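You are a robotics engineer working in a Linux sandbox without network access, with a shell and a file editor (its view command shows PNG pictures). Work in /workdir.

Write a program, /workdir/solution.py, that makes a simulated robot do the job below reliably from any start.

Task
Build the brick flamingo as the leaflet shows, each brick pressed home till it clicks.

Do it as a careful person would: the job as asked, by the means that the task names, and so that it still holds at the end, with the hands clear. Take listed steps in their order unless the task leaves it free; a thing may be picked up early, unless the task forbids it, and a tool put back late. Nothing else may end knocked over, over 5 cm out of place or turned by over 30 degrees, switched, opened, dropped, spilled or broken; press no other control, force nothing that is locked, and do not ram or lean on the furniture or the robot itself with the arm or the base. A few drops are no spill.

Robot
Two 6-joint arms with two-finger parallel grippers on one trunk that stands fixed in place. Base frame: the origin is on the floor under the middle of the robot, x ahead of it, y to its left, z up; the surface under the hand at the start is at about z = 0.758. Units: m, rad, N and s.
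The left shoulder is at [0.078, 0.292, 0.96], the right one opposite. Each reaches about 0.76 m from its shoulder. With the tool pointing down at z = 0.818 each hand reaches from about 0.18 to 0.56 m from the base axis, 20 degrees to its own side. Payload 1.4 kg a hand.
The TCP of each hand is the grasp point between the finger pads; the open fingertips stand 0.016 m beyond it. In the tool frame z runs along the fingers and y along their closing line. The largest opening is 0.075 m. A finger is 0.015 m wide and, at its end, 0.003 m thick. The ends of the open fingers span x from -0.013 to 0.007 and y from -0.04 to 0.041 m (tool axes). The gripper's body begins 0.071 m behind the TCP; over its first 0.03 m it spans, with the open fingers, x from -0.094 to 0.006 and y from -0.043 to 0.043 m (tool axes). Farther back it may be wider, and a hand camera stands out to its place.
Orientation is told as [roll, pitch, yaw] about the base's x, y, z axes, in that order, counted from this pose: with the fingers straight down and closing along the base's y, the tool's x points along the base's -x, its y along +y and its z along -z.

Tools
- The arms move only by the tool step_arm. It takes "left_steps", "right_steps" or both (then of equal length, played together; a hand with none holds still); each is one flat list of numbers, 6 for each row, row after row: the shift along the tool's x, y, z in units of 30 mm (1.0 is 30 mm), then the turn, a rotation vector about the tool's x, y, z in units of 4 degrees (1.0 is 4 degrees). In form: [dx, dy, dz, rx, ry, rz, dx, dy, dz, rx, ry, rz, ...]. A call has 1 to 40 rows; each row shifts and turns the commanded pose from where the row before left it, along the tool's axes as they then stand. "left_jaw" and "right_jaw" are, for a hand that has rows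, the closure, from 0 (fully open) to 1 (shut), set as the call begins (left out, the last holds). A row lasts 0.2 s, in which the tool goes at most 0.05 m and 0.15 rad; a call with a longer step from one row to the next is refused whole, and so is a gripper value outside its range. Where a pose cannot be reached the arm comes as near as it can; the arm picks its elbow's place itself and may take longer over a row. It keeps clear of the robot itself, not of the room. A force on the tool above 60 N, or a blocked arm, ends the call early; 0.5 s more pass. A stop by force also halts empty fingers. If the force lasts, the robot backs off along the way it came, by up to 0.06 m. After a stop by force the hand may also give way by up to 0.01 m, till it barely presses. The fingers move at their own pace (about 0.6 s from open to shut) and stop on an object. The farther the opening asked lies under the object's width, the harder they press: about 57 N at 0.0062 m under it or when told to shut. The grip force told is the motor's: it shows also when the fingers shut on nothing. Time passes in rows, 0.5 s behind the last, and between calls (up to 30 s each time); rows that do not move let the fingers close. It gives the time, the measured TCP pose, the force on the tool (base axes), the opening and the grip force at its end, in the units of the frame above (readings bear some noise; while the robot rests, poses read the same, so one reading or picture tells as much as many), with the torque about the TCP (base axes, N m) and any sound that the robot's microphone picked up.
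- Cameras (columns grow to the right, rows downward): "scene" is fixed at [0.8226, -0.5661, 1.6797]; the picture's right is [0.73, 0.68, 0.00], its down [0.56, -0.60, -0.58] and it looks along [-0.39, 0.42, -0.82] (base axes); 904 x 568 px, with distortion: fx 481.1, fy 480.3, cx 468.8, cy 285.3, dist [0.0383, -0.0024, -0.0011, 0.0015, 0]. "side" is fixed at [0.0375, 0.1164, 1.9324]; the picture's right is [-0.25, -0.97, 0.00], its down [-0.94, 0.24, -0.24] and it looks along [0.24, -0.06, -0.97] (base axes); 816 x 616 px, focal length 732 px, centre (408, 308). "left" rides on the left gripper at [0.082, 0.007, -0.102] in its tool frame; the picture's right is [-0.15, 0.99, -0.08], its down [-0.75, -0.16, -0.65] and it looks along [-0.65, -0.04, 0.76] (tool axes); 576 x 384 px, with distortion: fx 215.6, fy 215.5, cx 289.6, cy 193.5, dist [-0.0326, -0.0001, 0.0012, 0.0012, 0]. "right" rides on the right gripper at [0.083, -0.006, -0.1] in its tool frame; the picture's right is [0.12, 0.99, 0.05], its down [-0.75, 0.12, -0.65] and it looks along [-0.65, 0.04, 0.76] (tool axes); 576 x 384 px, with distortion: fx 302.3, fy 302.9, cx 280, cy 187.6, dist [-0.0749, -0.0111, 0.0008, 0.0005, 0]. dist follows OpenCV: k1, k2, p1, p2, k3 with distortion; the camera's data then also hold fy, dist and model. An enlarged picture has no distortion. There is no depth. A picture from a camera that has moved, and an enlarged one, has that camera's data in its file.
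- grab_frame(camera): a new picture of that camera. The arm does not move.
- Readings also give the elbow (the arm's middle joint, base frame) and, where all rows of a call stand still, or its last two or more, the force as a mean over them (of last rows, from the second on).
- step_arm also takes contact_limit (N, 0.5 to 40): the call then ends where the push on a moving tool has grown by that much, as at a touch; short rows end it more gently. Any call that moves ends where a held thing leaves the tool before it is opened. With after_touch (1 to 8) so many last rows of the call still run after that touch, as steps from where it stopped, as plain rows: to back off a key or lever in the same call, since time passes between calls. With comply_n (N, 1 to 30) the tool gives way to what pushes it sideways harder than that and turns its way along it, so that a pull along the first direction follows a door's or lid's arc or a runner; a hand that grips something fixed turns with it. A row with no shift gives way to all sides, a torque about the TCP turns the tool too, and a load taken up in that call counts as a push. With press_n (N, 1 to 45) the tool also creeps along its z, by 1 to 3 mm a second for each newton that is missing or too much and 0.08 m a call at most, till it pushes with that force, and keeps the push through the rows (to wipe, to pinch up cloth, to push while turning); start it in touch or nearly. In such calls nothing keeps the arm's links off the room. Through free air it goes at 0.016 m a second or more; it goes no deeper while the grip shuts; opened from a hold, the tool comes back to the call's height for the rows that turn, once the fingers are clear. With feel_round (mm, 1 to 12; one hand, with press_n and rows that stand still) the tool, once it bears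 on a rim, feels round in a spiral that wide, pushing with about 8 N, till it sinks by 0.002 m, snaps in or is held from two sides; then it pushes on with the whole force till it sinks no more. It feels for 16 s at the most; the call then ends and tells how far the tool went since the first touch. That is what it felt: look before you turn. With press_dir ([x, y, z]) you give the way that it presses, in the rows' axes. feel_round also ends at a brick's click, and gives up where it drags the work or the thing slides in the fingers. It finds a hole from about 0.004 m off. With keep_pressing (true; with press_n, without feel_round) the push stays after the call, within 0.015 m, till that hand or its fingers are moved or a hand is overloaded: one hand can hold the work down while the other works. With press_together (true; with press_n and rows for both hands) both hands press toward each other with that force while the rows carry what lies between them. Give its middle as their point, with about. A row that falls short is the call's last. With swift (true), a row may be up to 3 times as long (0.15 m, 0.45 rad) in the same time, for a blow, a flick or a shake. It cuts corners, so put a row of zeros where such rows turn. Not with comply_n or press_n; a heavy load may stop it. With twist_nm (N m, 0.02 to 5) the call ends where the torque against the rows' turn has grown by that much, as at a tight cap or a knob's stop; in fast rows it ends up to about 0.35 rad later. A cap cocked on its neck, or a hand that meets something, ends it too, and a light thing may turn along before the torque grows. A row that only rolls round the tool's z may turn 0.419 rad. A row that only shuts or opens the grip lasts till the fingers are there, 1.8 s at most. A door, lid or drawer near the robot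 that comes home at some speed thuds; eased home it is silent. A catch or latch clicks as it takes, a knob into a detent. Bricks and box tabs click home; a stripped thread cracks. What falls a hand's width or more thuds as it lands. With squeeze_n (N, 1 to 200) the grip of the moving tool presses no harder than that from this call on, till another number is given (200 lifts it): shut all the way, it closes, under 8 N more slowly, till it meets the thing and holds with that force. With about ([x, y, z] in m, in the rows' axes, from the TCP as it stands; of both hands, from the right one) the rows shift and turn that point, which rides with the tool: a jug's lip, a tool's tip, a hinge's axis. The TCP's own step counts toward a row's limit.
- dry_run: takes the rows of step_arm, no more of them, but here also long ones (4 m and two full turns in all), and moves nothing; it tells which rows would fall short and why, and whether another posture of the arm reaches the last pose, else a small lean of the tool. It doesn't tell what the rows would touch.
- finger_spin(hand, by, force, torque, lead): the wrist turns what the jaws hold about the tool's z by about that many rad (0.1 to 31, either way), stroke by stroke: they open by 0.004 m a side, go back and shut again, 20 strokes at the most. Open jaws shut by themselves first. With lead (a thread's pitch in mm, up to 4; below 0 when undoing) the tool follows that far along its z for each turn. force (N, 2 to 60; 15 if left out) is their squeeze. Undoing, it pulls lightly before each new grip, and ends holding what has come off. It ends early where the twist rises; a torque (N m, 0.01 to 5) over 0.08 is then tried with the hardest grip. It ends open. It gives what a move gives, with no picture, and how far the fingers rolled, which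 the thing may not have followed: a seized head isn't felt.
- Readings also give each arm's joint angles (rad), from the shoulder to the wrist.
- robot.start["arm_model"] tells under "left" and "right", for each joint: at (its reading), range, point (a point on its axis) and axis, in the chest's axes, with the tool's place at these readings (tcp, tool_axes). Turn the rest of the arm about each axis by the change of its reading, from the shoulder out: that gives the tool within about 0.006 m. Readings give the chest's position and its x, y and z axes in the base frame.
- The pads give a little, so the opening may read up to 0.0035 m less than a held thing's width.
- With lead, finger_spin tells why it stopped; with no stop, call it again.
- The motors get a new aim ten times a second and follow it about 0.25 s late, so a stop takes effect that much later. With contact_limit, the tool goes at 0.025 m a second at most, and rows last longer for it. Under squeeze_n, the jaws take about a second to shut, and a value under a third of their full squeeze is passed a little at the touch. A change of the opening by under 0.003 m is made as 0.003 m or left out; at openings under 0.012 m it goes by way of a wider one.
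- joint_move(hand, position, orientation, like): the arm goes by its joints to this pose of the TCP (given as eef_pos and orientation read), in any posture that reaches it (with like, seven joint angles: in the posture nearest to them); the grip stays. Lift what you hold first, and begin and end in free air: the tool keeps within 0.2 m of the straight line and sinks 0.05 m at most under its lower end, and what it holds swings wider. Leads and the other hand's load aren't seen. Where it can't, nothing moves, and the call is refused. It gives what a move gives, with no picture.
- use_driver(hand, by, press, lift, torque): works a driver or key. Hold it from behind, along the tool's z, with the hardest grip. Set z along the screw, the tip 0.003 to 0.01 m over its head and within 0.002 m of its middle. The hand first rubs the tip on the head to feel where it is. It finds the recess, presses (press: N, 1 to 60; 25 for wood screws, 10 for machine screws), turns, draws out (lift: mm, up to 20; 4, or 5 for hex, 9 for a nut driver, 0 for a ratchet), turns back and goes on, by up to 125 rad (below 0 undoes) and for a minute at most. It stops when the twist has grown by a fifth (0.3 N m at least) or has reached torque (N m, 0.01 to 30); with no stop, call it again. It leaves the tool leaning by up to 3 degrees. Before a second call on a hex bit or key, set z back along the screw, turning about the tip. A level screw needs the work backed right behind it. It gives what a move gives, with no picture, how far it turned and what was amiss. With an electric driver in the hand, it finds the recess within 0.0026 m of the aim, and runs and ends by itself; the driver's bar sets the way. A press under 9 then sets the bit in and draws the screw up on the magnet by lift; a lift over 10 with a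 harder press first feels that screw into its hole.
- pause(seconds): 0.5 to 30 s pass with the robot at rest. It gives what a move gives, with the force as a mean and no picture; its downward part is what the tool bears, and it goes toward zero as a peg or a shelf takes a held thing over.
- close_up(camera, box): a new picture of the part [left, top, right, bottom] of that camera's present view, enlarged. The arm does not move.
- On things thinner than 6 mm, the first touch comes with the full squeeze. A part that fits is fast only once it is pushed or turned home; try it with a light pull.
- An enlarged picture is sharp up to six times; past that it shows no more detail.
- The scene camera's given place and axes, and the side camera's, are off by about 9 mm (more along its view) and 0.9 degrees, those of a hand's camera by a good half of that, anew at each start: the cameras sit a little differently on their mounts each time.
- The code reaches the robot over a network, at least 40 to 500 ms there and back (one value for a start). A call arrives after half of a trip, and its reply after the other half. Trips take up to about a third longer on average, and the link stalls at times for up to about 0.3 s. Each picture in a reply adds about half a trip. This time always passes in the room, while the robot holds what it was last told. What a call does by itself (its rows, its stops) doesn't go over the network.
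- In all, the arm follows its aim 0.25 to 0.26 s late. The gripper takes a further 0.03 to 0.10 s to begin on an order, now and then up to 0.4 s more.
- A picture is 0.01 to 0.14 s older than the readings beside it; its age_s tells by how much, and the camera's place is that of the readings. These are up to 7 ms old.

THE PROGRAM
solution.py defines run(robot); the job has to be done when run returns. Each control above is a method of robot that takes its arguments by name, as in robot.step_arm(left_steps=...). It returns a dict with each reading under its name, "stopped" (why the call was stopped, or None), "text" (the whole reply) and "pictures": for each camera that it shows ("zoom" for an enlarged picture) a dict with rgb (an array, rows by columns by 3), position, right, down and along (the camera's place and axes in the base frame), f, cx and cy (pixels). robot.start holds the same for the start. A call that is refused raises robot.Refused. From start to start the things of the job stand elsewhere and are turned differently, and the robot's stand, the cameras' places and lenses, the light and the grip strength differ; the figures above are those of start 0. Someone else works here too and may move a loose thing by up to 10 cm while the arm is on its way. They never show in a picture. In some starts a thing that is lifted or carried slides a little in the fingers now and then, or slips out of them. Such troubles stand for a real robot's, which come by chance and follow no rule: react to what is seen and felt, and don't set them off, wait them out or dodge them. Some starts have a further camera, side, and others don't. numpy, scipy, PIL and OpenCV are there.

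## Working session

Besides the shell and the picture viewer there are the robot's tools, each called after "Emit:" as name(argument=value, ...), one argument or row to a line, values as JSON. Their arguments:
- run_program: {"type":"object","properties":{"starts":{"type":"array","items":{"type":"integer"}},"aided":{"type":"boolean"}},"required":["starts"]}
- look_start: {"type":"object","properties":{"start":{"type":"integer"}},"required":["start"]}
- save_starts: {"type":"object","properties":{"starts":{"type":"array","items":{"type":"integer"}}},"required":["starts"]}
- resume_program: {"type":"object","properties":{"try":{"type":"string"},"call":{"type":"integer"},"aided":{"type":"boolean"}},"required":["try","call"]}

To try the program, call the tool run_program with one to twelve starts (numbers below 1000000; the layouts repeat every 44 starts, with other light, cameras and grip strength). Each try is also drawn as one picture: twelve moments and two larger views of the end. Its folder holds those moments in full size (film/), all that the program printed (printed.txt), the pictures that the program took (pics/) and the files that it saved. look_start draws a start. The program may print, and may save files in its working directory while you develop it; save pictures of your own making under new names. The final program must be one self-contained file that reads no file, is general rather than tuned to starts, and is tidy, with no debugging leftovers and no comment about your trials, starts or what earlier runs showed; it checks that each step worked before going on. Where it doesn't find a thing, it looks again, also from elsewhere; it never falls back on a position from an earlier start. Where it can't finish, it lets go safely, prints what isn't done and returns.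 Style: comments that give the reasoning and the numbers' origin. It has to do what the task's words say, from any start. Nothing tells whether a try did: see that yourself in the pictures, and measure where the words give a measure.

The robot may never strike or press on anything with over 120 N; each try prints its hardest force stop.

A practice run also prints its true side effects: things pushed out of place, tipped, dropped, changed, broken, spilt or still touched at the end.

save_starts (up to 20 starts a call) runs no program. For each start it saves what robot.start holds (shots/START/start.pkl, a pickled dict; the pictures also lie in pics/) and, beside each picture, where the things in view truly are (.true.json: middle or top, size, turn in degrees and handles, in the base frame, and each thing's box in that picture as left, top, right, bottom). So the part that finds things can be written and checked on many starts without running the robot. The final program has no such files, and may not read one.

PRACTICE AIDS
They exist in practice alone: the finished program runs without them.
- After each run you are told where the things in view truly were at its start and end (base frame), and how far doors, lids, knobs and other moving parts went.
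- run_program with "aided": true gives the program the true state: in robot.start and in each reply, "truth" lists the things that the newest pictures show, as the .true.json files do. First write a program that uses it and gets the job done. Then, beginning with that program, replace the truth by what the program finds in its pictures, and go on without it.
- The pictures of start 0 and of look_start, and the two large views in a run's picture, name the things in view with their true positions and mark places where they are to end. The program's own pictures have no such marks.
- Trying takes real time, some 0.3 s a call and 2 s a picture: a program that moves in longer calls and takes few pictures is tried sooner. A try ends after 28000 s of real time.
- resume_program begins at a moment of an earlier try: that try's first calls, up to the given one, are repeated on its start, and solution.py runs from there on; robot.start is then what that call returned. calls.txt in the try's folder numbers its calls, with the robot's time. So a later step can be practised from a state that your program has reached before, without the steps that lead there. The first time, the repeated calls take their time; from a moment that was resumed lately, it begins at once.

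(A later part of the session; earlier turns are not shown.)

Emit:
run_program(
  starts=[400,401,402,403,404,405,406,407,408,409,410,427],
)

```text
start 400: the program ran to its end; ended at 1492 s after 787 calls; force stops 0; side effects: none; picture: runs/059_start400/film.png
truly, at the start (base frame, m): light blue base plate middle [0.49, 0.187, 0.761], turned -87.0 degrees; light green two-by-two building plate middle [0.44, 0.411, 0.766], turned 122.0 degrees; orange round brick middle [0.39, 0.196, 0.768], turned -151.0 degrees; orange round brick middle [0.73, 0.473, 0.768], turned -147.0 degrees; orange round brick middle [0.405, 0.48, 0.773], turned -163.0 degrees; orange round brick middle [0.546, -0.307, 0.768], turned -43.0 degrees; pink two-by-six brick middle [0.334, 0.567, 0.768], turned 41.0 degrees; pink two-by-four brick middle [0.573, 0.037, 0.768], turned 9.0 degrees; white two-by-two sloped brick middle [0.332, 0.132, 0.768], turned -7.0 degrees; pink round brick middle [0.575, -0.212, 0.773], turned 15.0 degrees; red two-by-two sloped brick middle [0.415, -0.322, 0.768], turned 107.0 degrees; pink round brick middle [0.478, -0.317, 0.768], turned -141.0 degrees; pink two-by-three brick middle [0.4, 0.115, 0.768], turned -109.0 degrees; white one-by-two brick middle [0.603, 0.458, 0.768], turned 82.0 degrees; black two-by-two sloped brick middle [0.487, 0.603, 0.768], turned -174.0 degrees; pink two-by-two building plate middle [0.495, 0.043, 0.761], turned -170.0 degrees
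truly, at the end (base frame, m): light blue base plate middle [0.489, 0.178, 0.761], turned -85.0 degrees; light green two-by-two building plate middle [0.526, 0.117, 0.768], turned 95.0 degrees; orange round brick middle [0.49, 0.162, 0.774], turned 5.0 degrees; orange round brick middle [0.486, 0.21, 0.793], turned 95.0 degrees; orange round brick middle [0.486, 0.21, 0.774], turned -175.0 degrees; orange round brick middle [0.49, 0.162, 0.793], turned 95.0 degrees; pink two-by-six brick middle [0.489, 0.178, 0.813], turned 95.0 degrees; pink two-by-four brick middle [0.487, 0.194, 0.832], turned -85.0 degrees; white two-by-two sloped brick middle [0.492, 0.146, 0.832], turned -85.0 degrees; pink round brick middle [0.486, 0.21, 0.87], turned -85.0 degrees; red two-by-two sloped brick middle [0.489, 0.178, 0.851], turned -85.0 degrees; pink round brick middle [0.486, 0.21, 0.851], turned -175.0 degrees; pink two-by-three brick middle [0.485, 0.218, 0.889], turned -85.0 degrees; white one-by-two brick middle [0.487, 0.202, 0.909], turned 5.0 degrees; black two-by-two sloped brick middle [0.485, 0.226, 0.909], turned 95.0 degrees; pink two-by-two building plate middle [0.486, 0.21, 0.921], turned -175.0 degrees

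start 401: the program ran to its end; ended at 1240 s after 663 calls; force stops 0; side effects: none; picture: runs/059_start401/film.png
truly, at the start (base frame, m): light blue base plate middle [0.492, 0.033, 0.765], turned -70.0 degrees; light green two-by-two building plate middle [0.394, 0.268, 0.77], turned -104.0 degrees; orange round brick middle [0.355, 0.024, 0.771], turned -25.0 degrees; orange round brick middle [0.447, 0.484, 0.771], turned -65.0 degrees; orange round brick middle [0.615, -0.075, 0.771], turned 13.0 degrees; orange round brick middle [0.406, -0.358, 0.771], turned -39.0 degrees; pink two-by-six brick middle [0.647, 0.397, 0.771], turned 130.0 degrees; pink two-by-four brick middle [0.6, -0.208, 0.776], turned 50.0 degrees; white two-by-two sloped brick middle [0.476, -0.307, 0.776], turned -66.0 degrees; pink round brick middle [0.571, 0.083, 0.771], turned 66.0 degrees; red two-by-two sloped brick middle [0.367, -0.105, 0.771], turned 165.0 degrees; pink round brick middle [0.506, 0.221, 0.776], turned 33.0 degrees; pink two-by-three brick middle [0.34, -0.04, 0.771], turned 13.0 degrees; white one-by-two brick middle [0.524, 0.3, 0.776], turned -80.0 degrees; black two-by-two sloped brick middle [0.477, 0.29, 0.776], turned 116.0 degrees; pink two-by-two building plate middle [0.429, -0.43, 0.765], turned 62.0 degrees
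truly, at the end (base frame, m): light blue base plate middle [0.439, 0.054, 0.765], turned -70.0 degrees; light green two-by-two building plate middle [0.492, 0.005, 0.771], turned -70.0 degrees; orange round brick middle [0.445, 0.039, 0.777], turned 20.0 degrees; orange round brick middle [0.445, 0.039, 0.797], turned -160.0 degrees; orange round brick middle [0.428, 0.084, 0.797], turned 20.0 degrees; orange round brick middle [0.428, 0.084, 0.777], turned -160.0 degrees; pink two-by-six brick middle [0.44, 0.054, 0.816], turned 110.0 degrees; pink two-by-four brick middle [0.434, 0.069, 0.835], turned 110.0 degrees; white two-by-two sloped brick middle [0.451, 0.024, 0.835], turned -70.0 degrees; pink round brick middle [0.429, 0.084, 0.854], turned 20.0 degrees; red two-by-two sloped brick middle [0.44, 0.054, 0.854], turned -70.0 degrees; pink round brick middle [0.429, 0.084, 0.873], turned 20.0 degrees; pink two-by-three brick middle [0.426, 0.091, 0.893], turned -70.0 degrees; white one-by-two brick middle [0.432, 0.076, 0.912], turned -160.0 degrees; black two-by-two sloped brick middle [0.423, 0.099, 0.912], turned 110.0 degrees; pink two-by-two building plate middle [0.429, 0.084, 0.925], turned 110.0 degrees

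start 402: the program ran to its end; ended at 1318 s after 740 calls; force stops 0; side effects: none; picture: runs/059_start402/film.png
truly, at the start (base frame, m): light blue base plate middle [0.458, 0.025, 0.766], turned -74.0 degrees; light green two-by-two building plate middle [0.398, 0.283, 0.771], turned -75.0 degrees; orange round brick middle [0.499, 0.184, 0.777], turned 55.0 degrees; orange round brick middle [0.312, 0.068, 0.772], turned -99.0 degrees; orange round brick middle [0.677, -0.239, 0.777], turned 110.0 degrees; orange round brick middle [0.349, -0.138, 0.772], turned -164.0 degrees; pink two-by-six brick middle [0.636, 0.392, 0.775], turned 23.0 degrees; pink two-by-four brick middle [0.443, -0.474, 0.772], turned 88.0 degrees; white two-by-two sloped brick middle [0.335, 0.198, 0.777], turned -156.0 degrees; pink round brick middle [0.557, 0.074, 0.772], turned -30.0 degrees; red two-by-two sloped brick middle [0.449, -0.113, 0.772], turned -166.0 degrees; pink round brick middle [0.436, -0.176, 0.777], turned 1.0 degrees; pink two-by-three brick middle [0.577, -0.049, 0.772], turned 128.0 degrees; white one-by-two brick middle [0.38, -0.032, 0.772], turned -52.0 degrees; black two-by-two sloped brick middle [0.521, -0.105, 0.772], turned 176.0 degrees; pink two-by-two building plate middle [0.55, -0.343, 0.771], turned 6.0 degrees
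truly, at the end (base frame, m): light blue base plate middle [0.456, 0.027, 0.766], turned -76.0 degrees; light green two-by-two building plate middle [0.502, -0.027, 0.772], turned -166.0 degrees; orange round brick middle [0.448, 0.058, 0.779], turned 14.0 degrees; orange round brick middle [0.46, 0.012, 0.779], turned 104.0 degrees; orange round brick middle [0.448, 0.058, 0.798], turned 14.0 degrees; orange round brick middle [0.46, 0.012, 0.798], turned 104.0 degrees; pink two-by-six brick middle [0.456, 0.027, 0.817], turned -76.0 degrees; pink two-by-four brick middle [0.452, 0.043, 0.836], turned 104.0 degrees; white two-by-two sloped brick middle [0.464, -0.004, 0.836], turned -76.0 degrees; pink round brick middle [0.448, 0.058, 0.856], turned 14.0 degrees; red two-by-two sloped brick middle [0.456, 0.027, 0.856], turned -76.0 degrees; pink round brick middle [0.448, 0.058, 0.875], turned -166.0 degrees; pink two-by-three brick middle [0.446, 0.066, 0.894], turned 104.0 degrees; white one-by-two brick middle [0.45, 0.051, 0.913], turned -166.0 degrees; black two-by-two sloped brick middle [0.445, 0.074, 0.913], turned 104.0 degrees; pink two-by-two building plate middle [0.449, 0.059, 0.926], turned 14.0 degrees

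start 403: the program ran to its end; ended at 1500 s after 781 calls; force stops 0; side effects: none; picture: runs/059_start403/film.png
truly, at the start (base frame, m): light blue base plate middle [0.456, 0.06, 0.771], turned -91.0 degrees; light green two-by-two building plate middle [0.431, 0.349, 0.776], turned 170.0 degrees; orange round brick middle [0.349, 0.554, 0.777], turned -117.0 degrees; orange round brick middle [0.346, 0.197, 0.777], turned 10.0 degrees; orange round brick middle [0.345, 0.047, 0.777], turned 180.0 degrees; orange round brick middle [0.503, -0.184, 0.782], turned 124.0 degrees; pink two-by-six brick middle [0.611, 0.434, 0.779], turned 66.0 degrees; pink two-by-four brick middle [0.53, -0.298, 0.782], turned 1.0 degrees; white two-by-two sloped brick middle [0.291, 0.48, 0.777], turned -117.0 degrees; pink round brick middle [0.308, 0.307, 0.777], turned -137.0 degrees; red two-by-two sloped brick middle [0.364, -0.3, 0.777], turned 4.0 degrees; pink round brick middle [0.419, -0.123, 0.782], turned 36.0 degrees; pink two-by-three brick middle [0.34, -0.17, 0.777], turned 80.0 degrees; white one-by-two brick middle [0.515, 0.175, 0.777], turned -109.0 degrees; black two-by-two sloped brick middle [0.579, 0.041, 0.777], turned -80.0 degrees; pink two-by-two building plate middle [0.65, -0.178, 0.771], turned 119.0 degrees
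truly, at the end (base frame, m): light blue base plate middle [0.451, 0.066, 0.771], turned -91.0 degrees; light green two-by-two building plate middle [0.482, 0.002, 0.777], turned 179.0 degrees; orange round brick middle [0.452, 0.098, 0.803], turned 179.0 degrees; orange round brick middle [0.452, 0.098, 0.783], turned 179.0 degrees; orange round brick middle [0.451, 0.05, 0.783], turned -1.0 degrees; orange round brick middle [0.451, 0.05, 0.803], turned -1.0 degrees; pink two-by-six brick middle [0.451, 0.066, 0.822], turned -91.0 degrees; pink two-by-four brick middle [0.451, 0.082, 0.841], turned 89.0 degrees; white two-by-two sloped brick middle [0.451, 0.034, 0.841], turned -91.0 degrees; pink round brick middle [0.452, 0.098, 0.879], turned 89.0 degrees; red two-by-two sloped brick middle [0.451, 0.066, 0.86], turned -91.0 degrees; pink round brick middle [0.452, 0.098, 0.86], turned -1.0 degrees; pink two-by-three brick middle [0.452, 0.106, 0.899], turned -91.0 degrees; white one-by-two brick middle [0.452, 0.09, 0.918], turned -1.0 degrees; black two-by-two sloped brick middle [0.452, 0.114, 0.918], turned 89.0 degrees; pink two-by-two building plate middle [0.452, 0.098, 0.931], turned -1.0 degrees

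start 404: the program ran to its end; ended at 2021 s after 967 calls; force stops 0; side effects: none; picture: runs/059_start404/film.png
truly, at the start (base frame, m): light blue base plate middle [0.542, 0.07, 0.759], turned -80.0 degrees; light green two-by-two building plate middle [0.454, -0.213, 0.764], turned 22.0 degrees; orange round brick middle [0.531, 0.572, 0.766], turned -59.0 degrees; orange round brick middle [0.334, 0.415, 0.766], turned -37.0 degrees; orange round brick middle [0.371, -0.233, 0.766], turned 160.0 degrees; orange round brick middle [0.409, -0.319, 0.771], turned 106.0 degrees; pink two-by-six brick middle [0.581, 0.404, 0.771], turned 93.0 degrees; pink two-by-four brick middle [0.643, -0.437, 0.766], turned -28.0 degrees; white two-by-two sloped brick middle [0.485, 0.206, 0.766], turned 144.0 degrees; pink round brick middle [0.371, 0.548, 0.766], turned 96.0 degrees; red two-by-two sloped brick middle [0.39, 0.007, 0.766], turned -117.0 degrees; pink round brick middle [0.369, -0.092, 0.766], turned 14.0 degrees; pink two-by-three brick middle [0.459, -0.138, 0.771], turned 165.0 degrees; white one-by-two brick middle [0.544, 0.207, 0.766], turned 22.0 degrees; black two-by-two sloped brick middle [0.399, 0.136, 0.766], turned 41.0 degrees; pink two-by-two building plate middle [0.489, 0.407, 0.764], turned 5.0 degrees
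truly, at the end (base frame, m): light blue base plate middle [0.475, 0.072, 0.759], turned -81.0 degrees; light green two-by-two building plate middle [0.517, 0.014, 0.766], turned 9.0 degrees; orange round brick middle [0.47, 0.104, 0.791], turned 99.0 degrees; orange round brick middle [0.47, 0.104, 0.772], turned 9.0 degrees; orange round brick middle [0.478, 0.056, 0.772], turned 9.0 degrees; orange round brick middle [0.478, 0.056, 0.791], turned -81.0 degrees; pink two-by-six brick middle [0.475, 0.072, 0.811], turned 99.0 degrees; pink two-by-four brick middle [0.473, 0.088, 0.83], turned 99.0 degrees; white two-by-two sloped brick middle [0.48, 0.041, 0.83], turned -81.0 degrees; pink round brick middle [0.47, 0.104, 0.868], turned 99.0 degrees; red two-by-two sloped brick middle [0.475, 0.072, 0.849], turned -81.0 degrees; pink round brick middle [0.47, 0.104, 0.849], turned -171.0 degrees; pink two-by-three brick middle [0.469, 0.112, 0.887], turned -81.0 degrees; white one-by-two brick middle [0.471, 0.096, 0.907], turned 9.0 degrees; black two-by-two sloped brick middle [0.468, 0.12, 0.907], turned 99.0 degrees; pink two-by-two building plate middle [0.47, 0.104, 0.92], turned 9.0 degrees

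start 405: the program ran to its end; ended at 1258 s after 759 calls; force stops 0; side effects: none; picture: runs/059_start405/film.png
truly, at the start (base frame, m): light blue base plate middle [0.412, 0.054, 0.767], turned -94.0 degrees; light green two-by-two building plate middle [0.375, 0.296, 0.772], turned 152.0 degrees; orange round brick middle [0.329, 0.317, 0.778], turned -146.0 degrees; orange round brick middle [0.238, 0.269, 0.773], turned 120.0 degrees; orange round brick middle [0.281, -0.427, 0.773], turned 144.0 degrees; orange round brick middle [0.481, -0.064, 0.773], turned -72.0 degrees; pink two-by-six brick middle [0.451, 0.268, 0.778], turned 105.0 degrees; pink two-by-four brick middle [0.462, -0.315, 0.778], turned 180.0 degrees; white two-by-two sloped brick middle [0.532, 0.345, 0.773], turned -149.0 degrees; pink round brick middle [0.242, 0.472, 0.773], turned -93.0 degrees; red two-by-two sloped brick middle [0.386, -0.235, 0.778], turned -90.0 degrees; pink round brick middle [0.463, -0.138, 0.778], turned 24.0 degrees; pink two-by-three brick middle [0.32, -0.062, 0.773], turned -2.0 degrees; white one-by-two brick middle [0.357, 0.227, 0.778], turned 79.0 degrees; black two-by-two sloped brick middle [0.259, 0.083, 0.773], turned 175.0 degrees; pink two-by-two building plate middle [0.262, -0.007, 0.767], turned 39.0 degrees
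truly, at the end (base frame, m): light blue base plate middle [0.405, 0.054, 0.767], turned -92.0 degrees; light green two-by-two building plate middle [0.435, -0.011, 0.774], turned -2.0 degrees; orange round brick middle [0.406, 0.086, 0.78], turned -92.0 degrees; orange round brick middle [0.404, 0.038, 0.799], turned 178.0 degrees; orange round brick middle [0.406, 0.086, 0.799], turned -2.0 degrees; orange round brick middle [0.404, 0.038, 0.78], turned -2.0 degrees; pink two-by-six brick middle [0.405, 0.054, 0.818], turned 88.0 degrees; pink two-by-four brick middle [0.405, 0.07, 0.838], turned -92.0 degrees; white two-by-two sloped brick middle [0.404, 0.022, 0.838], turned -92.0 degrees; pink round brick middle [0.406, 0.086, 0.876], turned 178.0 degrees; red two-by-two sloped brick middle [0.405, 0.054, 0.857], turned -92.0 degrees; pink round brick middle [0.406, 0.086, 0.857], turned 88.0 degrees; pink two-by-three brick middle [0.406, 0.094, 0.895], turned 88.0 degrees; white one-by-two brick middle [0.406, 0.077, 0.914], turned -2.0 degrees; black two-by-two sloped brick middle [0.407, 0.101, 0.915], turned 88.0 degrees; pink two-by-two building plate middle [0.406, 0.085, 0.927], turned 88.0 degrees

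start 406: the program ran to its end; ended at 1469 s after 964 calls; force stops 0; side effects: none; picture: runs/059_start406/film.png
truly, at the start (base frame, m): light blue base plate middle [0.409, 0.158, 0.77], turned -65.0 degrees; light green two-by-two building plate middle [0.383, -0.164, 0.775], turned -164.0 degrees; orange round brick middle [0.459, 0.403, 0.781], turned 110.0 degrees; orange round brick middle [0.275, 0.237, 0.776], turned 165.0 degrees; orange round brick middle [0.45, 0.031, 0.776], turned -18.0 degrees; orange round brick middle [0.292, 0.174, 0.776], turned 150.0 degrees; pink two-by-six brick middle [0.196, 0.45, 0.776], turned -93.0 degrees; pink two-by-four brick middle [0.415, -0.339, 0.776], turned -16.0 degrees; white two-by-two sloped brick middle [0.42, 0.338, 0.781], turned -172.0 degrees; pink round brick middle [0.303, 0.589, 0.776], turned -168.0 degrees; red two-by-two sloped brick middle [0.54, 0.04, 0.776], turned 16.0 degrees; pink round brick middle [0.278, -0.026, 0.776], turned -68.0 degrees; pink two-by-three brick middle [0.335, -0.258, 0.776], turned -110.0 degrees; white one-by-two brick middle [0.38, 0.02, 0.776], turned -130.0 degrees; black two-by-two sloped brick middle [0.505, 0.152, 0.776], turned -67.0 degrees; pink two-by-two building plate middle [0.386, 0.415, 0.775], turned 10.0 degrees
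truly, at the end (base frame, m): light blue base plate middle [0.409, 0.16, 0.77], turned -65.0 degrees; light green two-by-two building plate middle [0.464, 0.115, 0.777], turned -65.0 degrees; orange round brick middle [0.395, 0.189, 0.802], turned -66.0 degrees; orange round brick middle [0.415, 0.145, 0.802], turned 115.0 degrees; orange round brick middle [0.395, 0.189, 0.783], turned 25.0 degrees; orange round brick middle [0.415, 0.145, 0.783], turned 115.0 degrees; pink two-by-six brick middle [0.408, 0.16, 0.821], turned 115.0 degrees; pink two-by-four brick middle [0.402, 0.174, 0.84], turned -65.0 degrees; white two-by-two sloped brick middle [0.422, 0.131, 0.841], turned -65.0 degrees; pink round brick middle [0.395, 0.189, 0.879], turned 114.0 degrees; red two-by-two sloped brick middle [0.408, 0.16, 0.86], turned -66.0 degrees; pink round brick middle [0.395, 0.189, 0.86], turned -155.0 degrees; pink two-by-three brick middle [0.392, 0.196, 0.898], turned 114.0 degrees; white one-by-two brick middle [0.398, 0.182, 0.917], turned -156.0 degrees; black two-by-two sloped brick middle [0.388, 0.203, 0.917], turned 114.0 degrees; pink two-by-two building plate middle [0.395, 0.189, 0.93], turned 24.0 degrees

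start 407: the program ran to its end; ended at 1400 s after 798 calls; force stops 1, the hardest at 67 N; side effects: none; picture: runs/059_start407/film.png
truly, at the start (base frame, m): light blue base plate middle [0.422, 0.031, 0.768], turned -104.0 degrees; light green two-by-two building plate middle [0.485, 0.271, 0.773], turned -110.0 degrees; orange round brick middle [0.469, 0.209, 0.779], turned 24.0 degrees; orange round brick middle [0.419, 0.329, 0.779], turned 116.0 degrees; orange round brick middle [0.444, -0.55, 0.774], turned -170.0 degrees; orange round brick middle [0.323, -0.021, 0.774], turned -179.0 degrees; pink two-by-six brick middle [0.307, 0.19, 0.774], turned 68.0 degrees; pink two-by-four brick middle [0.539, -0.322, 0.774], turned 72.0 degrees; white two-by-two sloped brick middle [0.299, -0.33, 0.779], turned -1.0 degrees; pink round brick middle [0.488, 0.133, 0.774], turned 46.0 degrees; red two-by-two sloped brick middle [0.578, 0.358, 0.779], turned 18.0 degrees; pink round brick middle [0.36, -0.101, 0.774], turned -86.0 degrees; pink two-by-three brick middle [0.372, -0.332, 0.779], turned 68.0 degrees; white one-by-two brick middle [0.346, 0.324, 0.774], turned 167.0 degrees; black two-by-two sloped brick middle [0.313, 0.074, 0.774], turned -19.0 degrees; pink two-by-two building plate middle [0.248, -0.326, 0.768], turned 104.0 degrees
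truly, at the end (base frame, m): light blue base plate middle [0.424, 0.036, 0.768], turned -103.0 degrees; light green two-by-two building plate middle [0.407, 0.105, 0.774], turned 77.0 degrees; orange round brick middle [0.417, 0.005, 0.78], turned -13.0 degrees; orange round brick middle [0.428, 0.052, 0.8], turned 167.0 degrees; orange round brick middle [0.417, 0.005, 0.8], turned 167.0 degrees; orange round brick middle [0.428, 0.052, 0.781], turned -13.0 degrees; pink two-by-six brick middle [0.424, 0.036, 0.819], turned -103.0 degrees; pink two-by-four brick middle [0.421, 0.02, 0.838], turned 77.0 degrees; white two-by-two sloped brick middle [0.431, 0.067, 0.838], turned 77.0 degrees; pink round brick middle [0.417, 0.005, 0.857], turned 168.0 degrees; red two-by-two sloped brick middle [0.424, 0.036, 0.857], turned 77.0 degrees; pink round brick middle [0.417, 0.005, 0.877], turned -102.0 degrees; pink two-by-three brick middle [0.415, -0.003, 0.896], turned 77.0 degrees; white one-by-two brick middle [0.419, 0.012, 0.915], turned 167.0 degrees; black two-by-two sloped brick middle [0.413, -0.011, 0.915], turned -103.0 degrees; pink two-by-two building plate middle [0.417, 0.005, 0.928], turned -102.0 degrees

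start 408: the program ran to its end; ended at 1219 s after 686 calls; force stops 0; side effects: none; picture: runs/059_start408/film.png
truly, at the start (base frame, m): light blue base plate middle [0.461, 0.015, 0.759], turned -82.0 degrees; light green two-by-two building plate middle [0.449, 0.311, 0.764], turned -141.0 degrees; orange round brick middle [0.391, 0.317, 0.77], turned -44.0 degrees; orange round brick middle [0.309, 0.118, 0.765], turned 63.0 degrees; orange round brick middle [0.506, -0.282, 0.77], turned -99.0 degrees; orange round brick middle [0.356, -0.318, 0.765], turned 49.0 degrees; pink two-by-six brick middle [0.433, 0.494, 0.765], turned -178.0 degrees; pink two-by-four brick middle [0.452, -0.21, 0.77], turned 22.0 degrees; white two-by-two sloped brick middle [0.369, 0.126, 0.765], turned 159.0 degrees; pink round brick middle [0.505, 0.307, 0.77], turned 175.0 degrees; red two-by-two sloped brick middle [0.484, -0.421, 0.765], turned -74.0 degrees; pink round brick middle [0.545, -0.161, 0.77], turned -35.0 degrees; pink two-by-three brick middle [0.575, -0.071, 0.765], turned 116.0 degrees; white one-by-two brick middle [0.533, 0.16, 0.765], turned -1.0 degrees; black two-by-two sloped brick middle [0.255, 0.37, 0.765], turned -154.0 degrees; pink two-by-two building plate middle [0.36, -0.023, 0.759], turned 90.0 degrees
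truly, at the end (base frame, m): light blue base plate middle [0.44, -0.042, 0.759], turned -83.0 degrees; light green two-by-two building plate middle [0.4, 0.018, 0.765], turned -83.0 degrees; orange round brick middle [0.444, -0.073, 0.791], turned 97.0 degrees; orange round brick middle [0.438, -0.026, 0.772], turned 7.0 degrees; orange round brick middle [0.444, -0.073, 0.772], turned -83.0 degrees; orange round brick middle [0.438, -0.026, 0.791], turned 7.0 degrees; pink two-by-six brick middle [0.44, -0.042, 0.81], turned 97.0 degrees; pink two-by-four brick middle [0.442, -0.057, 0.829], turned 97.0 degrees; white two-by-two sloped brick middle [0.436, -0.01, 0.829], turned 97.0 degrees; pink round brick middle [0.444, -0.073, 0.868], turned 97.0 degrees; red two-by-two sloped brick middle [0.44, -0.042, 0.849], turned 97.0 degrees; pink round brick middle [0.444, -0.073, 0.849], turned -173.0 degrees; pink two-by-three brick middle [0.445, -0.081, 0.887], turned -83.0 degrees; white one-by-two brick middle [0.443, -0.065, 0.906], turned 7.0 degrees; black two-by-two sloped brick middle [0.446, -0.089, 0.906], turned -83.0 degrees; pink two-by-two building plate middle [0.444, -0.073, 0.919], turned -83.0 degrees

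start 409: the program ran to its end; ended at 1144 s after 668 calls; force stops 0; side effects: none; picture: runs/059_start409/film.png
truly, at the start (base frame, m): light blue base plate middle [0.364, 0.142, 0.768], turned -91.0 degrees; light green two-by-two building plate middle [0.305, 0.362, 0.773], turned -2.0 degrees; orange round brick middle [0.239, 0.16, 0.774], turned -18.0 degrees; orange round brick middle [0.176, 0.558, 0.774], turned -121.0 degrees; orange round brick middle [0.507, -0.045, 0.779], turned 5.0 degrees; orange round brick middle [0.372, -0.385, 0.774], turned -177.0 degrees; pink two-by-six brick middle [0.467, 0.504, 0.776], turned -90.0 degrees; pink two-by-four brick middle [0.456, 0.024, 0.774], turned -118.0 degrees; white two-by-two sloped brick middle [0.249, 0.057, 0.774], turned 156.0 degrees; pink round brick middle [0.268, 0.246, 0.782], turned 152.0 degrees; red two-by-two sloped brick middle [0.277, -0.019, 0.774], turned -130.0 degrees; pink round brick middle [0.44, -0.232, 0.779], turned -128.0 degrees; pink two-by-three brick middle [0.573, -0.37, 0.774], turned 129.0 degrees; white one-by-two brick middle [0.181, 0.264, 0.774], turned 125.0 degrees; black two-by-two sloped brick middle [0.467, 0.161, 0.774], turned -174.0 degrees; pink two-by-two building plate middle [0.378, 0.013, 0.768], turned 32.0 degrees
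truly, at the end (base frame, m): light blue base plate middle [0.356, 0.142, 0.768], turned -88.0 degrees; light green two-by-two building plate middle [0.39, 0.079, 0.774], turned -88.0 degrees; orange round brick middle [0.357, 0.126, 0.781], turned -88.0 degrees; orange round brick middle [0.357, 0.126, 0.8], turned 92.0 degrees; orange round brick middle [0.355, 0.174, 0.781], turned 92.0 degrees; orange round brick middle [0.355, 0.174, 0.8], turned -178.0 degrees; pink two-by-six brick middle [0.356, 0.142, 0.819], turned 92.0 degrees; pink two-by-four brick middle [0.356, 0.158, 0.838], turned 92.0 degrees; white two-by-two sloped brick middle [0.357, 0.11, 0.838], turned -88.0 degrees; pink round brick middle [0.355, 0.174, 0.857], turned 2.0 degrees; red two-by-two sloped brick middle [0.356, 0.142, 0.858], turned -88.0 degrees; pink round brick middle [0.355, 0.174, 0.877], turned -178.0 degrees; pink two-by-three brick middle [0.355, 0.182, 0.896], turned 92.0 degrees; white one-by-two brick middle [0.356, 0.166, 0.915], turned 2.0 degrees; black two-by-two sloped brick middle [0.355, 0.19, 0.915], turned 92.0 degrees; pink two-by-two building plate middle [0.356, 0.174, 0.928], turned -88.0 degrees

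start 410: the program ran to its end; ended at 1238 s after 660 calls; force stops 0; side effects: none; picture: runs/059_start410/film.png
truly, at the start (base frame, m): light blue base plate middle [0.393, 0.085, 0.756], turned -96.0 degrees; light green two-by-two building plate middle [0.368, 0.397, 0.761], turned -83.0 degrees; orange round brick middle [0.243, 0.204, 0.762], turned -164.0 degrees; orange round brick middle [0.382, 0.331, 0.767], turned -145.0 degrees; orange round brick middle [0.453, -0.295, 0.77], turned 42.0 degrees; orange round brick middle [0.459, -0.013, 0.762], turned -20.0 degrees; pink two-by-six brick middle [0.46, 0.39, 0.767], turned -94.0 degrees; pink two-by-four brick middle [0.551, -0.149, 0.762], turned -87.0 degrees; white two-by-two sloped brick middle [0.308, 0.544, 0.762], turned 32.0 degrees; pink round brick middle [0.407, 0.221, 0.762], turned -91.0 degrees; red two-by-two sloped brick middle [0.295, -0.012, 0.762], turned -152.0 degrees; pink round brick middle [0.264, 0.082, 0.762], turned 116.0 degrees; pink two-by-three brick middle [0.317, -0.348, 0.762], turned -106.0 degrees; white one-by-two brick middle [0.202, 0.409, 0.762], turned 36.0 degrees; black two-by-two sloped brick middle [0.53, 0.477, 0.762], turned -34.0 degrees; pink two-by-two building plate middle [0.338, -0.126, 0.761], turned 111.0 degrees
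truly, at the end (base frame, m): light blue base plate middle [0.388, 0.084, 0.756], turned -96.0 degrees; light green two-by-two building plate middle [0.413, 0.017, 0.762], turned 174.0 degrees; orange round brick middle [0.392, 0.116, 0.768], turned 174.0 degrees; orange round brick middle [0.387, 0.068, 0.788], turned 174.0 degrees; orange round brick middle [0.392, 0.116, 0.788], turned -96.0 degrees; orange round brick middle [0.387, 0.068, 0.768], turned 174.0 degrees; pink two-by-six brick middle [0.389, 0.084, 0.807], turned 84.0 degrees; pink two-by-four brick middle [0.39, 0.1, 0.826], turned -96.0 degrees; white two-by-two sloped brick middle [0.385, 0.053, 0.826], turned -96.0 degrees; pink round brick middle [0.392, 0.116, 0.864], turned 174.0 degrees; red two-by-two sloped brick middle [0.389, 0.084, 0.845], turned -96.0 degrees; pink round brick middle [0.392, 0.116, 0.845], turned 84.0 degrees; pink two-by-three brick middle [0.394, 0.124, 0.884], turned 83.0 degrees; white one-by-two brick middle [0.392, 0.108, 0.903], turned -7.0 degrees; black two-by-two sloped brick middle [0.395, 0.132, 0.903], turned 84.0 degrees; pink two-by-two building plate middle [0.393, 0.116, 0.916], turned -6.0 degrees

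start 427: the program ran to its end; ended at 1717 s after 890 calls; force stops 0; side effects: none; picture: runs/059_start427/film.png
truly, at the start (base frame, m): light blue base plate middle [0.415, 0.169, 0.756], turned -76.0 degrees; light green two-by-two building plate middle [0.39, 0.456, 0.761], turned 134.0 degrees; orange round brick middle [0.224, 0.625, 0.762], turned 56.0 degrees; orange round brick middle [0.374, 0.54, 0.767], turned 51.0 degrees; orange round brick middle [0.49, -0.295, 0.762], turned 162.0 degrees; orange round brick middle [0.443, 0.053, 0.762], turned 115.0 degrees; pink two-by-six brick middle [0.487, 0.316, 0.762], turned -175.0 degrees; pink two-by-four brick middle [0.553, 0.068, 0.762], turned 136.0 degrees; white two-by-two sloped brick middle [0.365, 0.279, 0.762], turned -19.0 degrees; pink round brick middle [0.532, 0.522, 0.762], turned 76.0 degrees; red two-by-two sloped brick middle [0.614, -0.043, 0.765], turned -72.0 degrees; pink round brick middle [0.502, -0.207, 0.767], turned 13.0 degrees; pink two-by-three brick middle [0.338, 0.071, 0.762], turned 16.0 degrees; white one-by-two brick middle [0.291, 0.618, 0.762], turned -111.0 degrees; black two-by-two sloped brick middle [0.274, 0.184, 0.762], turned -86.0 degrees; pink two-by-two building plate middle [0.575, -0.203, 0.761], turned -80.0 degrees
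truly, at the end (base frame, m): light blue base plate middle [0.41, 0.166, 0.756], turned -77.0 degrees; light green two-by-two building plate middle [0.455, 0.111, 0.762], turned 103.0 degrees; orange round brick middle [0.414, 0.15, 0.788], turned -77.0 degrees; orange round brick middle [0.403, 0.197, 0.769], turned -167.0 degrees; orange round brick middle [0.403, 0.197, 0.788], turned 103.0 degrees; orange round brick middle [0.413, 0.15, 0.769], turned -77.0 degrees; pink two-by-six brick middle [0.41, 0.166, 0.807], turned 103.0 degrees; pink two-by-four brick middle [0.406, 0.181, 0.826], turned 103.0 degrees; white two-by-two sloped brick middle [0.417, 0.135, 0.826], turned -77.0 degrees; pink round brick middle [0.403, 0.197, 0.845], turned -167.0 degrees; red two-by-two sloped brick middle [0.41, 0.166, 0.845], turned -77.0 degrees; pink round brick middle [0.403, 0.197, 0.865], turned 103.0 degrees; pink two-by-three brick middle [0.401, 0.205, 0.884], turned 103.0 degrees; white one-by-two brick middle [0.405, 0.189, 0.903], turned -167.0 degrees; black two-by-two sloped brick middle [0.4, 0.213, 0.903], turned 103.0 degrees; pink two-by-two building plate middle [0.403, 0.197, 0.916], turned 13.0 degrees
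```

```bash
cd /workdir; wc -c runs/059_*/printed.txt | tail -13; cat runs/059_*/calls.txt | sed -E 's/^[0-9]+ [0-9.]+ s //' | sort | uniq -c | sort -rn | head; cmp solution.py runs/059_start400/solution.py && echo same; ls runs/059_start407/film; python3 - <<'E'
import cv2,glob,numpy as np
ims=[]
for d in sorted(glob.glob('runs/059_*')):
    im=cv2.imread(d+'/film.png'); t=cv2.resize(im[400:600,960:1280],(480,300),interpolation=cv2.INTER_CUBIC)
    cv2.putText(t,d[-3:],(400,22),0,.7,(0,255,255),2); ims.append(t)
cv2.imwrite('/tmp/m.png',np.vstack([np.hstack(ims[i:i+3]) for i in range(0,12,3)]))
E
```

```text
0 runs/059_start400/printed.txt
0 runs/059_start401/printed.txt
0 runs/059_start402/printed.txt
0 runs/059_start403/printed.txt
0 runs/059_start404/printed.txt
0 runs/059_start405/printed.txt
0 runs/059_start406/printed.txt
0 runs/059_start407/printed.txt
0 runs/059_start408/printed.txt
0 runs/059_start409/printed.txt
0 runs/059_start410/printed.txt
0 runs/059_start427/printed.txt
0 total
   5404 step_arm
   3755 close_up
    204 joint_move
same
00_0s.png
01_37s.png
02_88s.png
03_131s.png
04_216s.png
05_307s.png
06_491s.png
07_678s.png
08_840s.png
09_982s.png
10_1218s.png
11_1400s.png
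```

View /tmp/m.png

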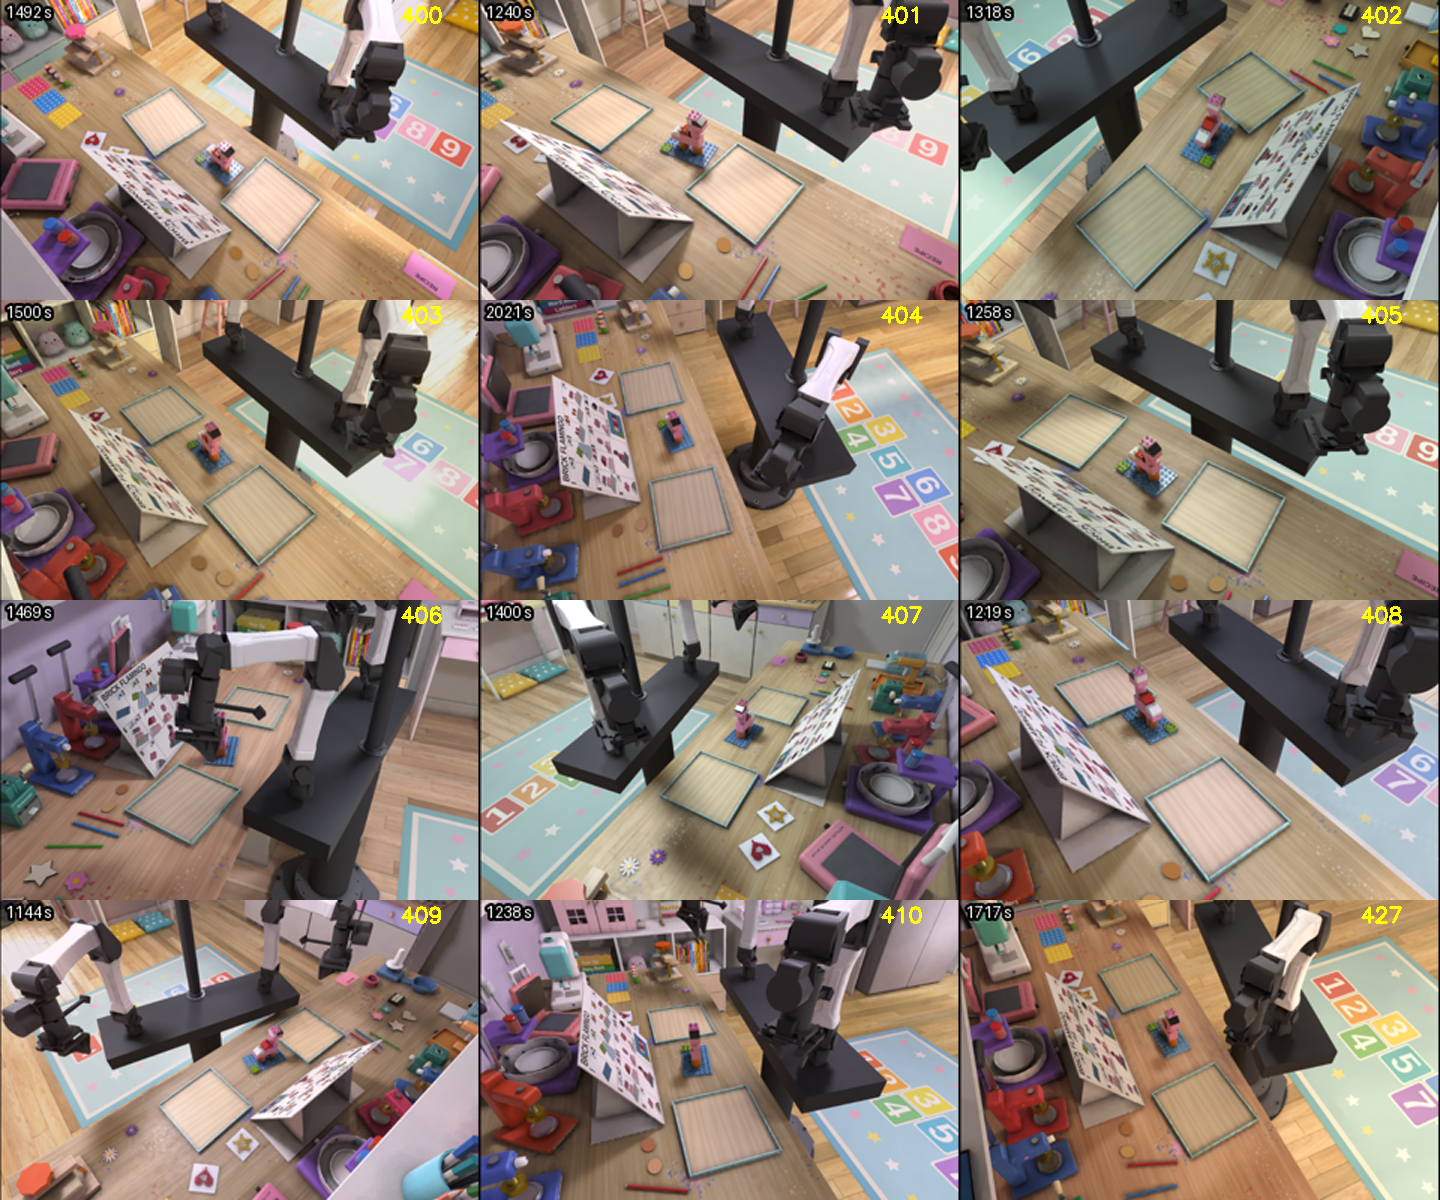

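View /workdir/runs/059_start406/film.png

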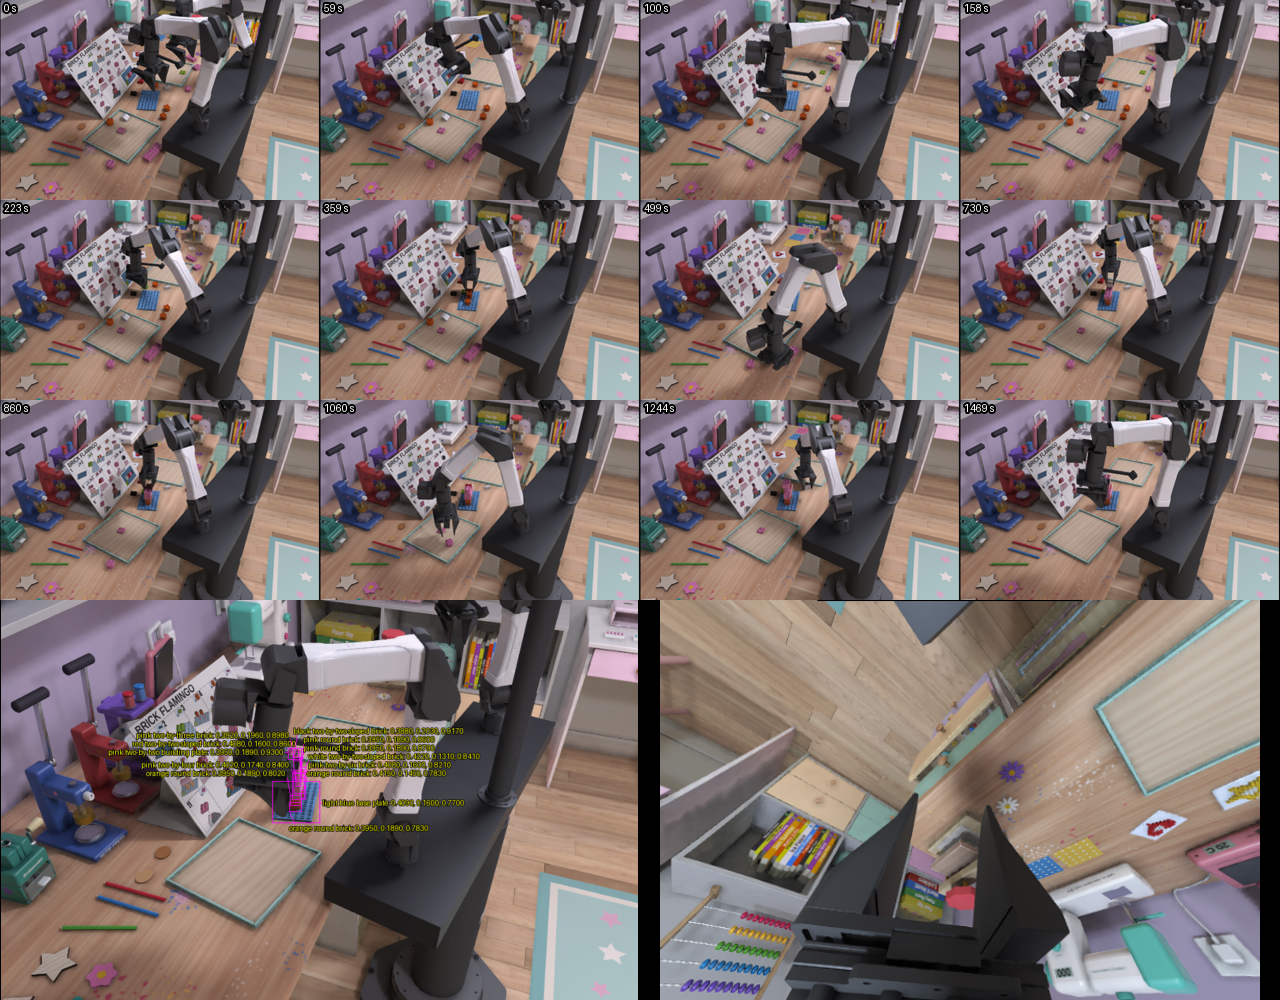

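```bash
cd /workdir && tail -150 runs/059_start406/calls.txt | awk '{printf "%s:%s:%s ", $1,$2,substr($4,1,1)}'; echo; ls runs/059_start406/pics | tail -20 | tr '\n' ' '; ls runs/059_start406/film
```

```text
815:1233.2:s 816:1233.3:c 817:1237.8:s 818:1237.9:c 819:1240.0:s 820:1240.1:c 821:1241.0:s 822:1241.9:s 823:1242.7:s 824:1243.4:s 825:1244.2:s 826:1245.0:s 827:1245.8:s 828:1248.0:s 829:1249.0:s 830:1250.6:s 831:1250.7:c 832:1253.0:s 833:1253.0:c 834:1255.9:s 835:1256.0:c 836:1256.1:c 837:1260.4:s 838:1260.5:c 839:1265.4:s 840:1265.4:c 841:1270.3:s 842:1270.4:c 843:1272.0:s 844:1272.1:c 845:1275.2:s 846:1275.3:c 847:1276.3:s 848:1277.5:s 849:1279.5:s 850:1279.6:c 851:1284.4:s 852:1284.5:c 853:1286.5:s 854:1286.5:c 855:1287.4:s 856:1288.2:s 857:1289.0:s 858:1289.7:s 859:1290.5:s 860:1291.3:s 861:1292.1:s 862:1294.2:s 863:1295.2:s 864:1296.9:s 865:1297.0:c 866:1303.8:s 867:1303.9:c 868:1306.0:s 869:1307.0:s 870:1308.1:s 871:1310.1:s 872:1310.2:c 873:1316.2:s 874:1316.3:c 875:1318.4:s 876:1318.5:c 877:1319.4:s 878:1320.2:s 879:1320.9:s 880:1323.1:s 881:1324.1:s 882:1325.7:s 883:1325.7:c 884:1329.5:s 885:1329.5:c 886:1332.5:s 887:1332.6:c 888:1332.8:c 889:1336.4:s 890:1336.4:c 891:1341.1:s 892:1341.2:c 893:1342.8:s 894:1342.9:c 895:1346.0:s 896:1346.0:c 897:1351.1:s 898:1351.2:c 899:1358.0:s 900:1358.0:c 901:1364.7:s 902:1364.8:c 903:1365.8:s 904:1366.8:s 905:1368.8:s 906:1368.8:c 907:1374.0:s 908:1374.0:c 909:1376.3:s 910:1376.4:c 911:1377.3:s 912:1378.0:s 913:1378.8:s 914:1379.7:s 915:1380.5:s 916:1381.2:s 917:1382.0:s 918:1384.1:s 919:1385.1:s 920:1386.7:s 921:1386.8:c 922:1389.9:s 923:1389.9:c 924:1392.8:s 925:1392.9:c 926:1393.0:c 927:1397.5:s 928:1397.6:c 929:1402.3:s 930:1402.4:c 931:1407.3:s 932:1407.4:c 933:1412.3:s 934:1412.4:c 935:1417.4:s 936:1417.4:c 937:1422.6:s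 938:1422.7:c 939:1424.2:s 940:1424.3:c 941:1427.8:s 942:1427.9:c 943:1433.0:s 944:1433.1:c 945:1435.4:s 946:1435.5:c 947:1439.4:s 948:1439.4:c 949:1444.4:s 950:1444.4:c 951:1449.5:s 952:1449.6:c 953:1451.1:s 954:1451.2:c 955:1454.7:s 956:1454.8:c 957:1460.3:s 958:1460.6:c 959:1461.7:s 960:1462.8:s 961:1464.8:s 962:1464.9:c 963:1468.5:s 964:1469.3:j 
982_zoom.json 982_zoom.png 984_zoom.json 984_zoom.png 986_zoom.json 986_zoom.png 987_zoom.json 987_zoom.png 989_zoom.json 989_zoom.png 991_zoom.json 991_zoom.png 993_zoom.json 993_zoom.png 995_zoom.json 995_zoom.png 997_zoom.json 997_zoom.png 999_zoom.json 999_zoom.png 00_0s.png
01_59s.png
02_100s.png
03_158s.png
04_223s.png
05_359s.png
06_499s.png
07_730s.png
08_860s.png
09_1060s.png
10_1244s.png
11_1469s.png
```

```bash
cd /workdir && cmp solution.py bak/solution_059.py && echo "identical to tested build" && python3 -c "import ast,sys; t=ast.parse(open('solution.py').read()); print('defines run:', any(isinstance(n,ast.FunctionDef) and n.name=='run' for n in t.body))" && wc -l solution.py && echo "--- file access / truth / leftovers:" && grep -nE "\bopen\(|pickle|imwrite|imread|np\.load|np\.save|\"truth\"|'truth'|start ?[0-9]|TODO|DEBUG" solution.py; echo "--- imports:"; grep -nE "^(import|from) " solution.py; echo "--- head:"; sed -n 1,40p solution.py
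```

```text
identical to tested build
defines run: True
2676 solution.py
--- file access / truth / leftovers:
--- imports:
22:import contextlib
23:import itertools
24:import re
26:import cv2
27:import numpy as np
28:from scipy import optimize
29:from scipy.spatial import ConvexHull
30:from scipy.spatial.transform import Rotation
--- head:
"""Builds the leaflet's brick flamingo on its base plate.

The arms are soft and read some millimetres and degrees wrong, while a brick
has to meet its studs within a millimetre. So whatever matters is measured in
the hand cameras' pictures, by fitting the known shapes to their edges.

1. Survey. The fingers show how each camera sits on its hand, and views of the
   base plate from many postures give the joints' zero errors. Then the
   leaflet, the trays and other clutter are mapped and the bricks are found.
2. For each brick, in the leaflet's order, an arm and a grip are chosen that
   suit both where it lies and where it goes. If there is none, it is put down
   and taken anew on the way, or first drawn nearer.
3. The brick is lined up over its studs, from pictures that show both, set down
   and pushed ever harder till it is heard to click and seen to be down.
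4. If a joint was heard to spring meanwhile, the model is pressed together again.

Every step is checked. One that went wrong raises Interrupted, upon which the
hand is lifted clear and the work is planned anew from what is then seen.
Units are metres, radians and newtons; frames are 4 x 4 matrices.
"""

import contextlib
import itertools
import re

import cv2
import numpy as np
from scipy import optimize
from scipy.spatial import ConvexHull
from scipy.spatial.transform import Rotation

MM = 0.001
DEG = np.pi / 180
EX, EY, EZ = np.eye(3)


# ----------------------------------------------------------------------------
# Rigid frames (4 x 4 matrices)
# ----------------------------------------------------------------------------
```

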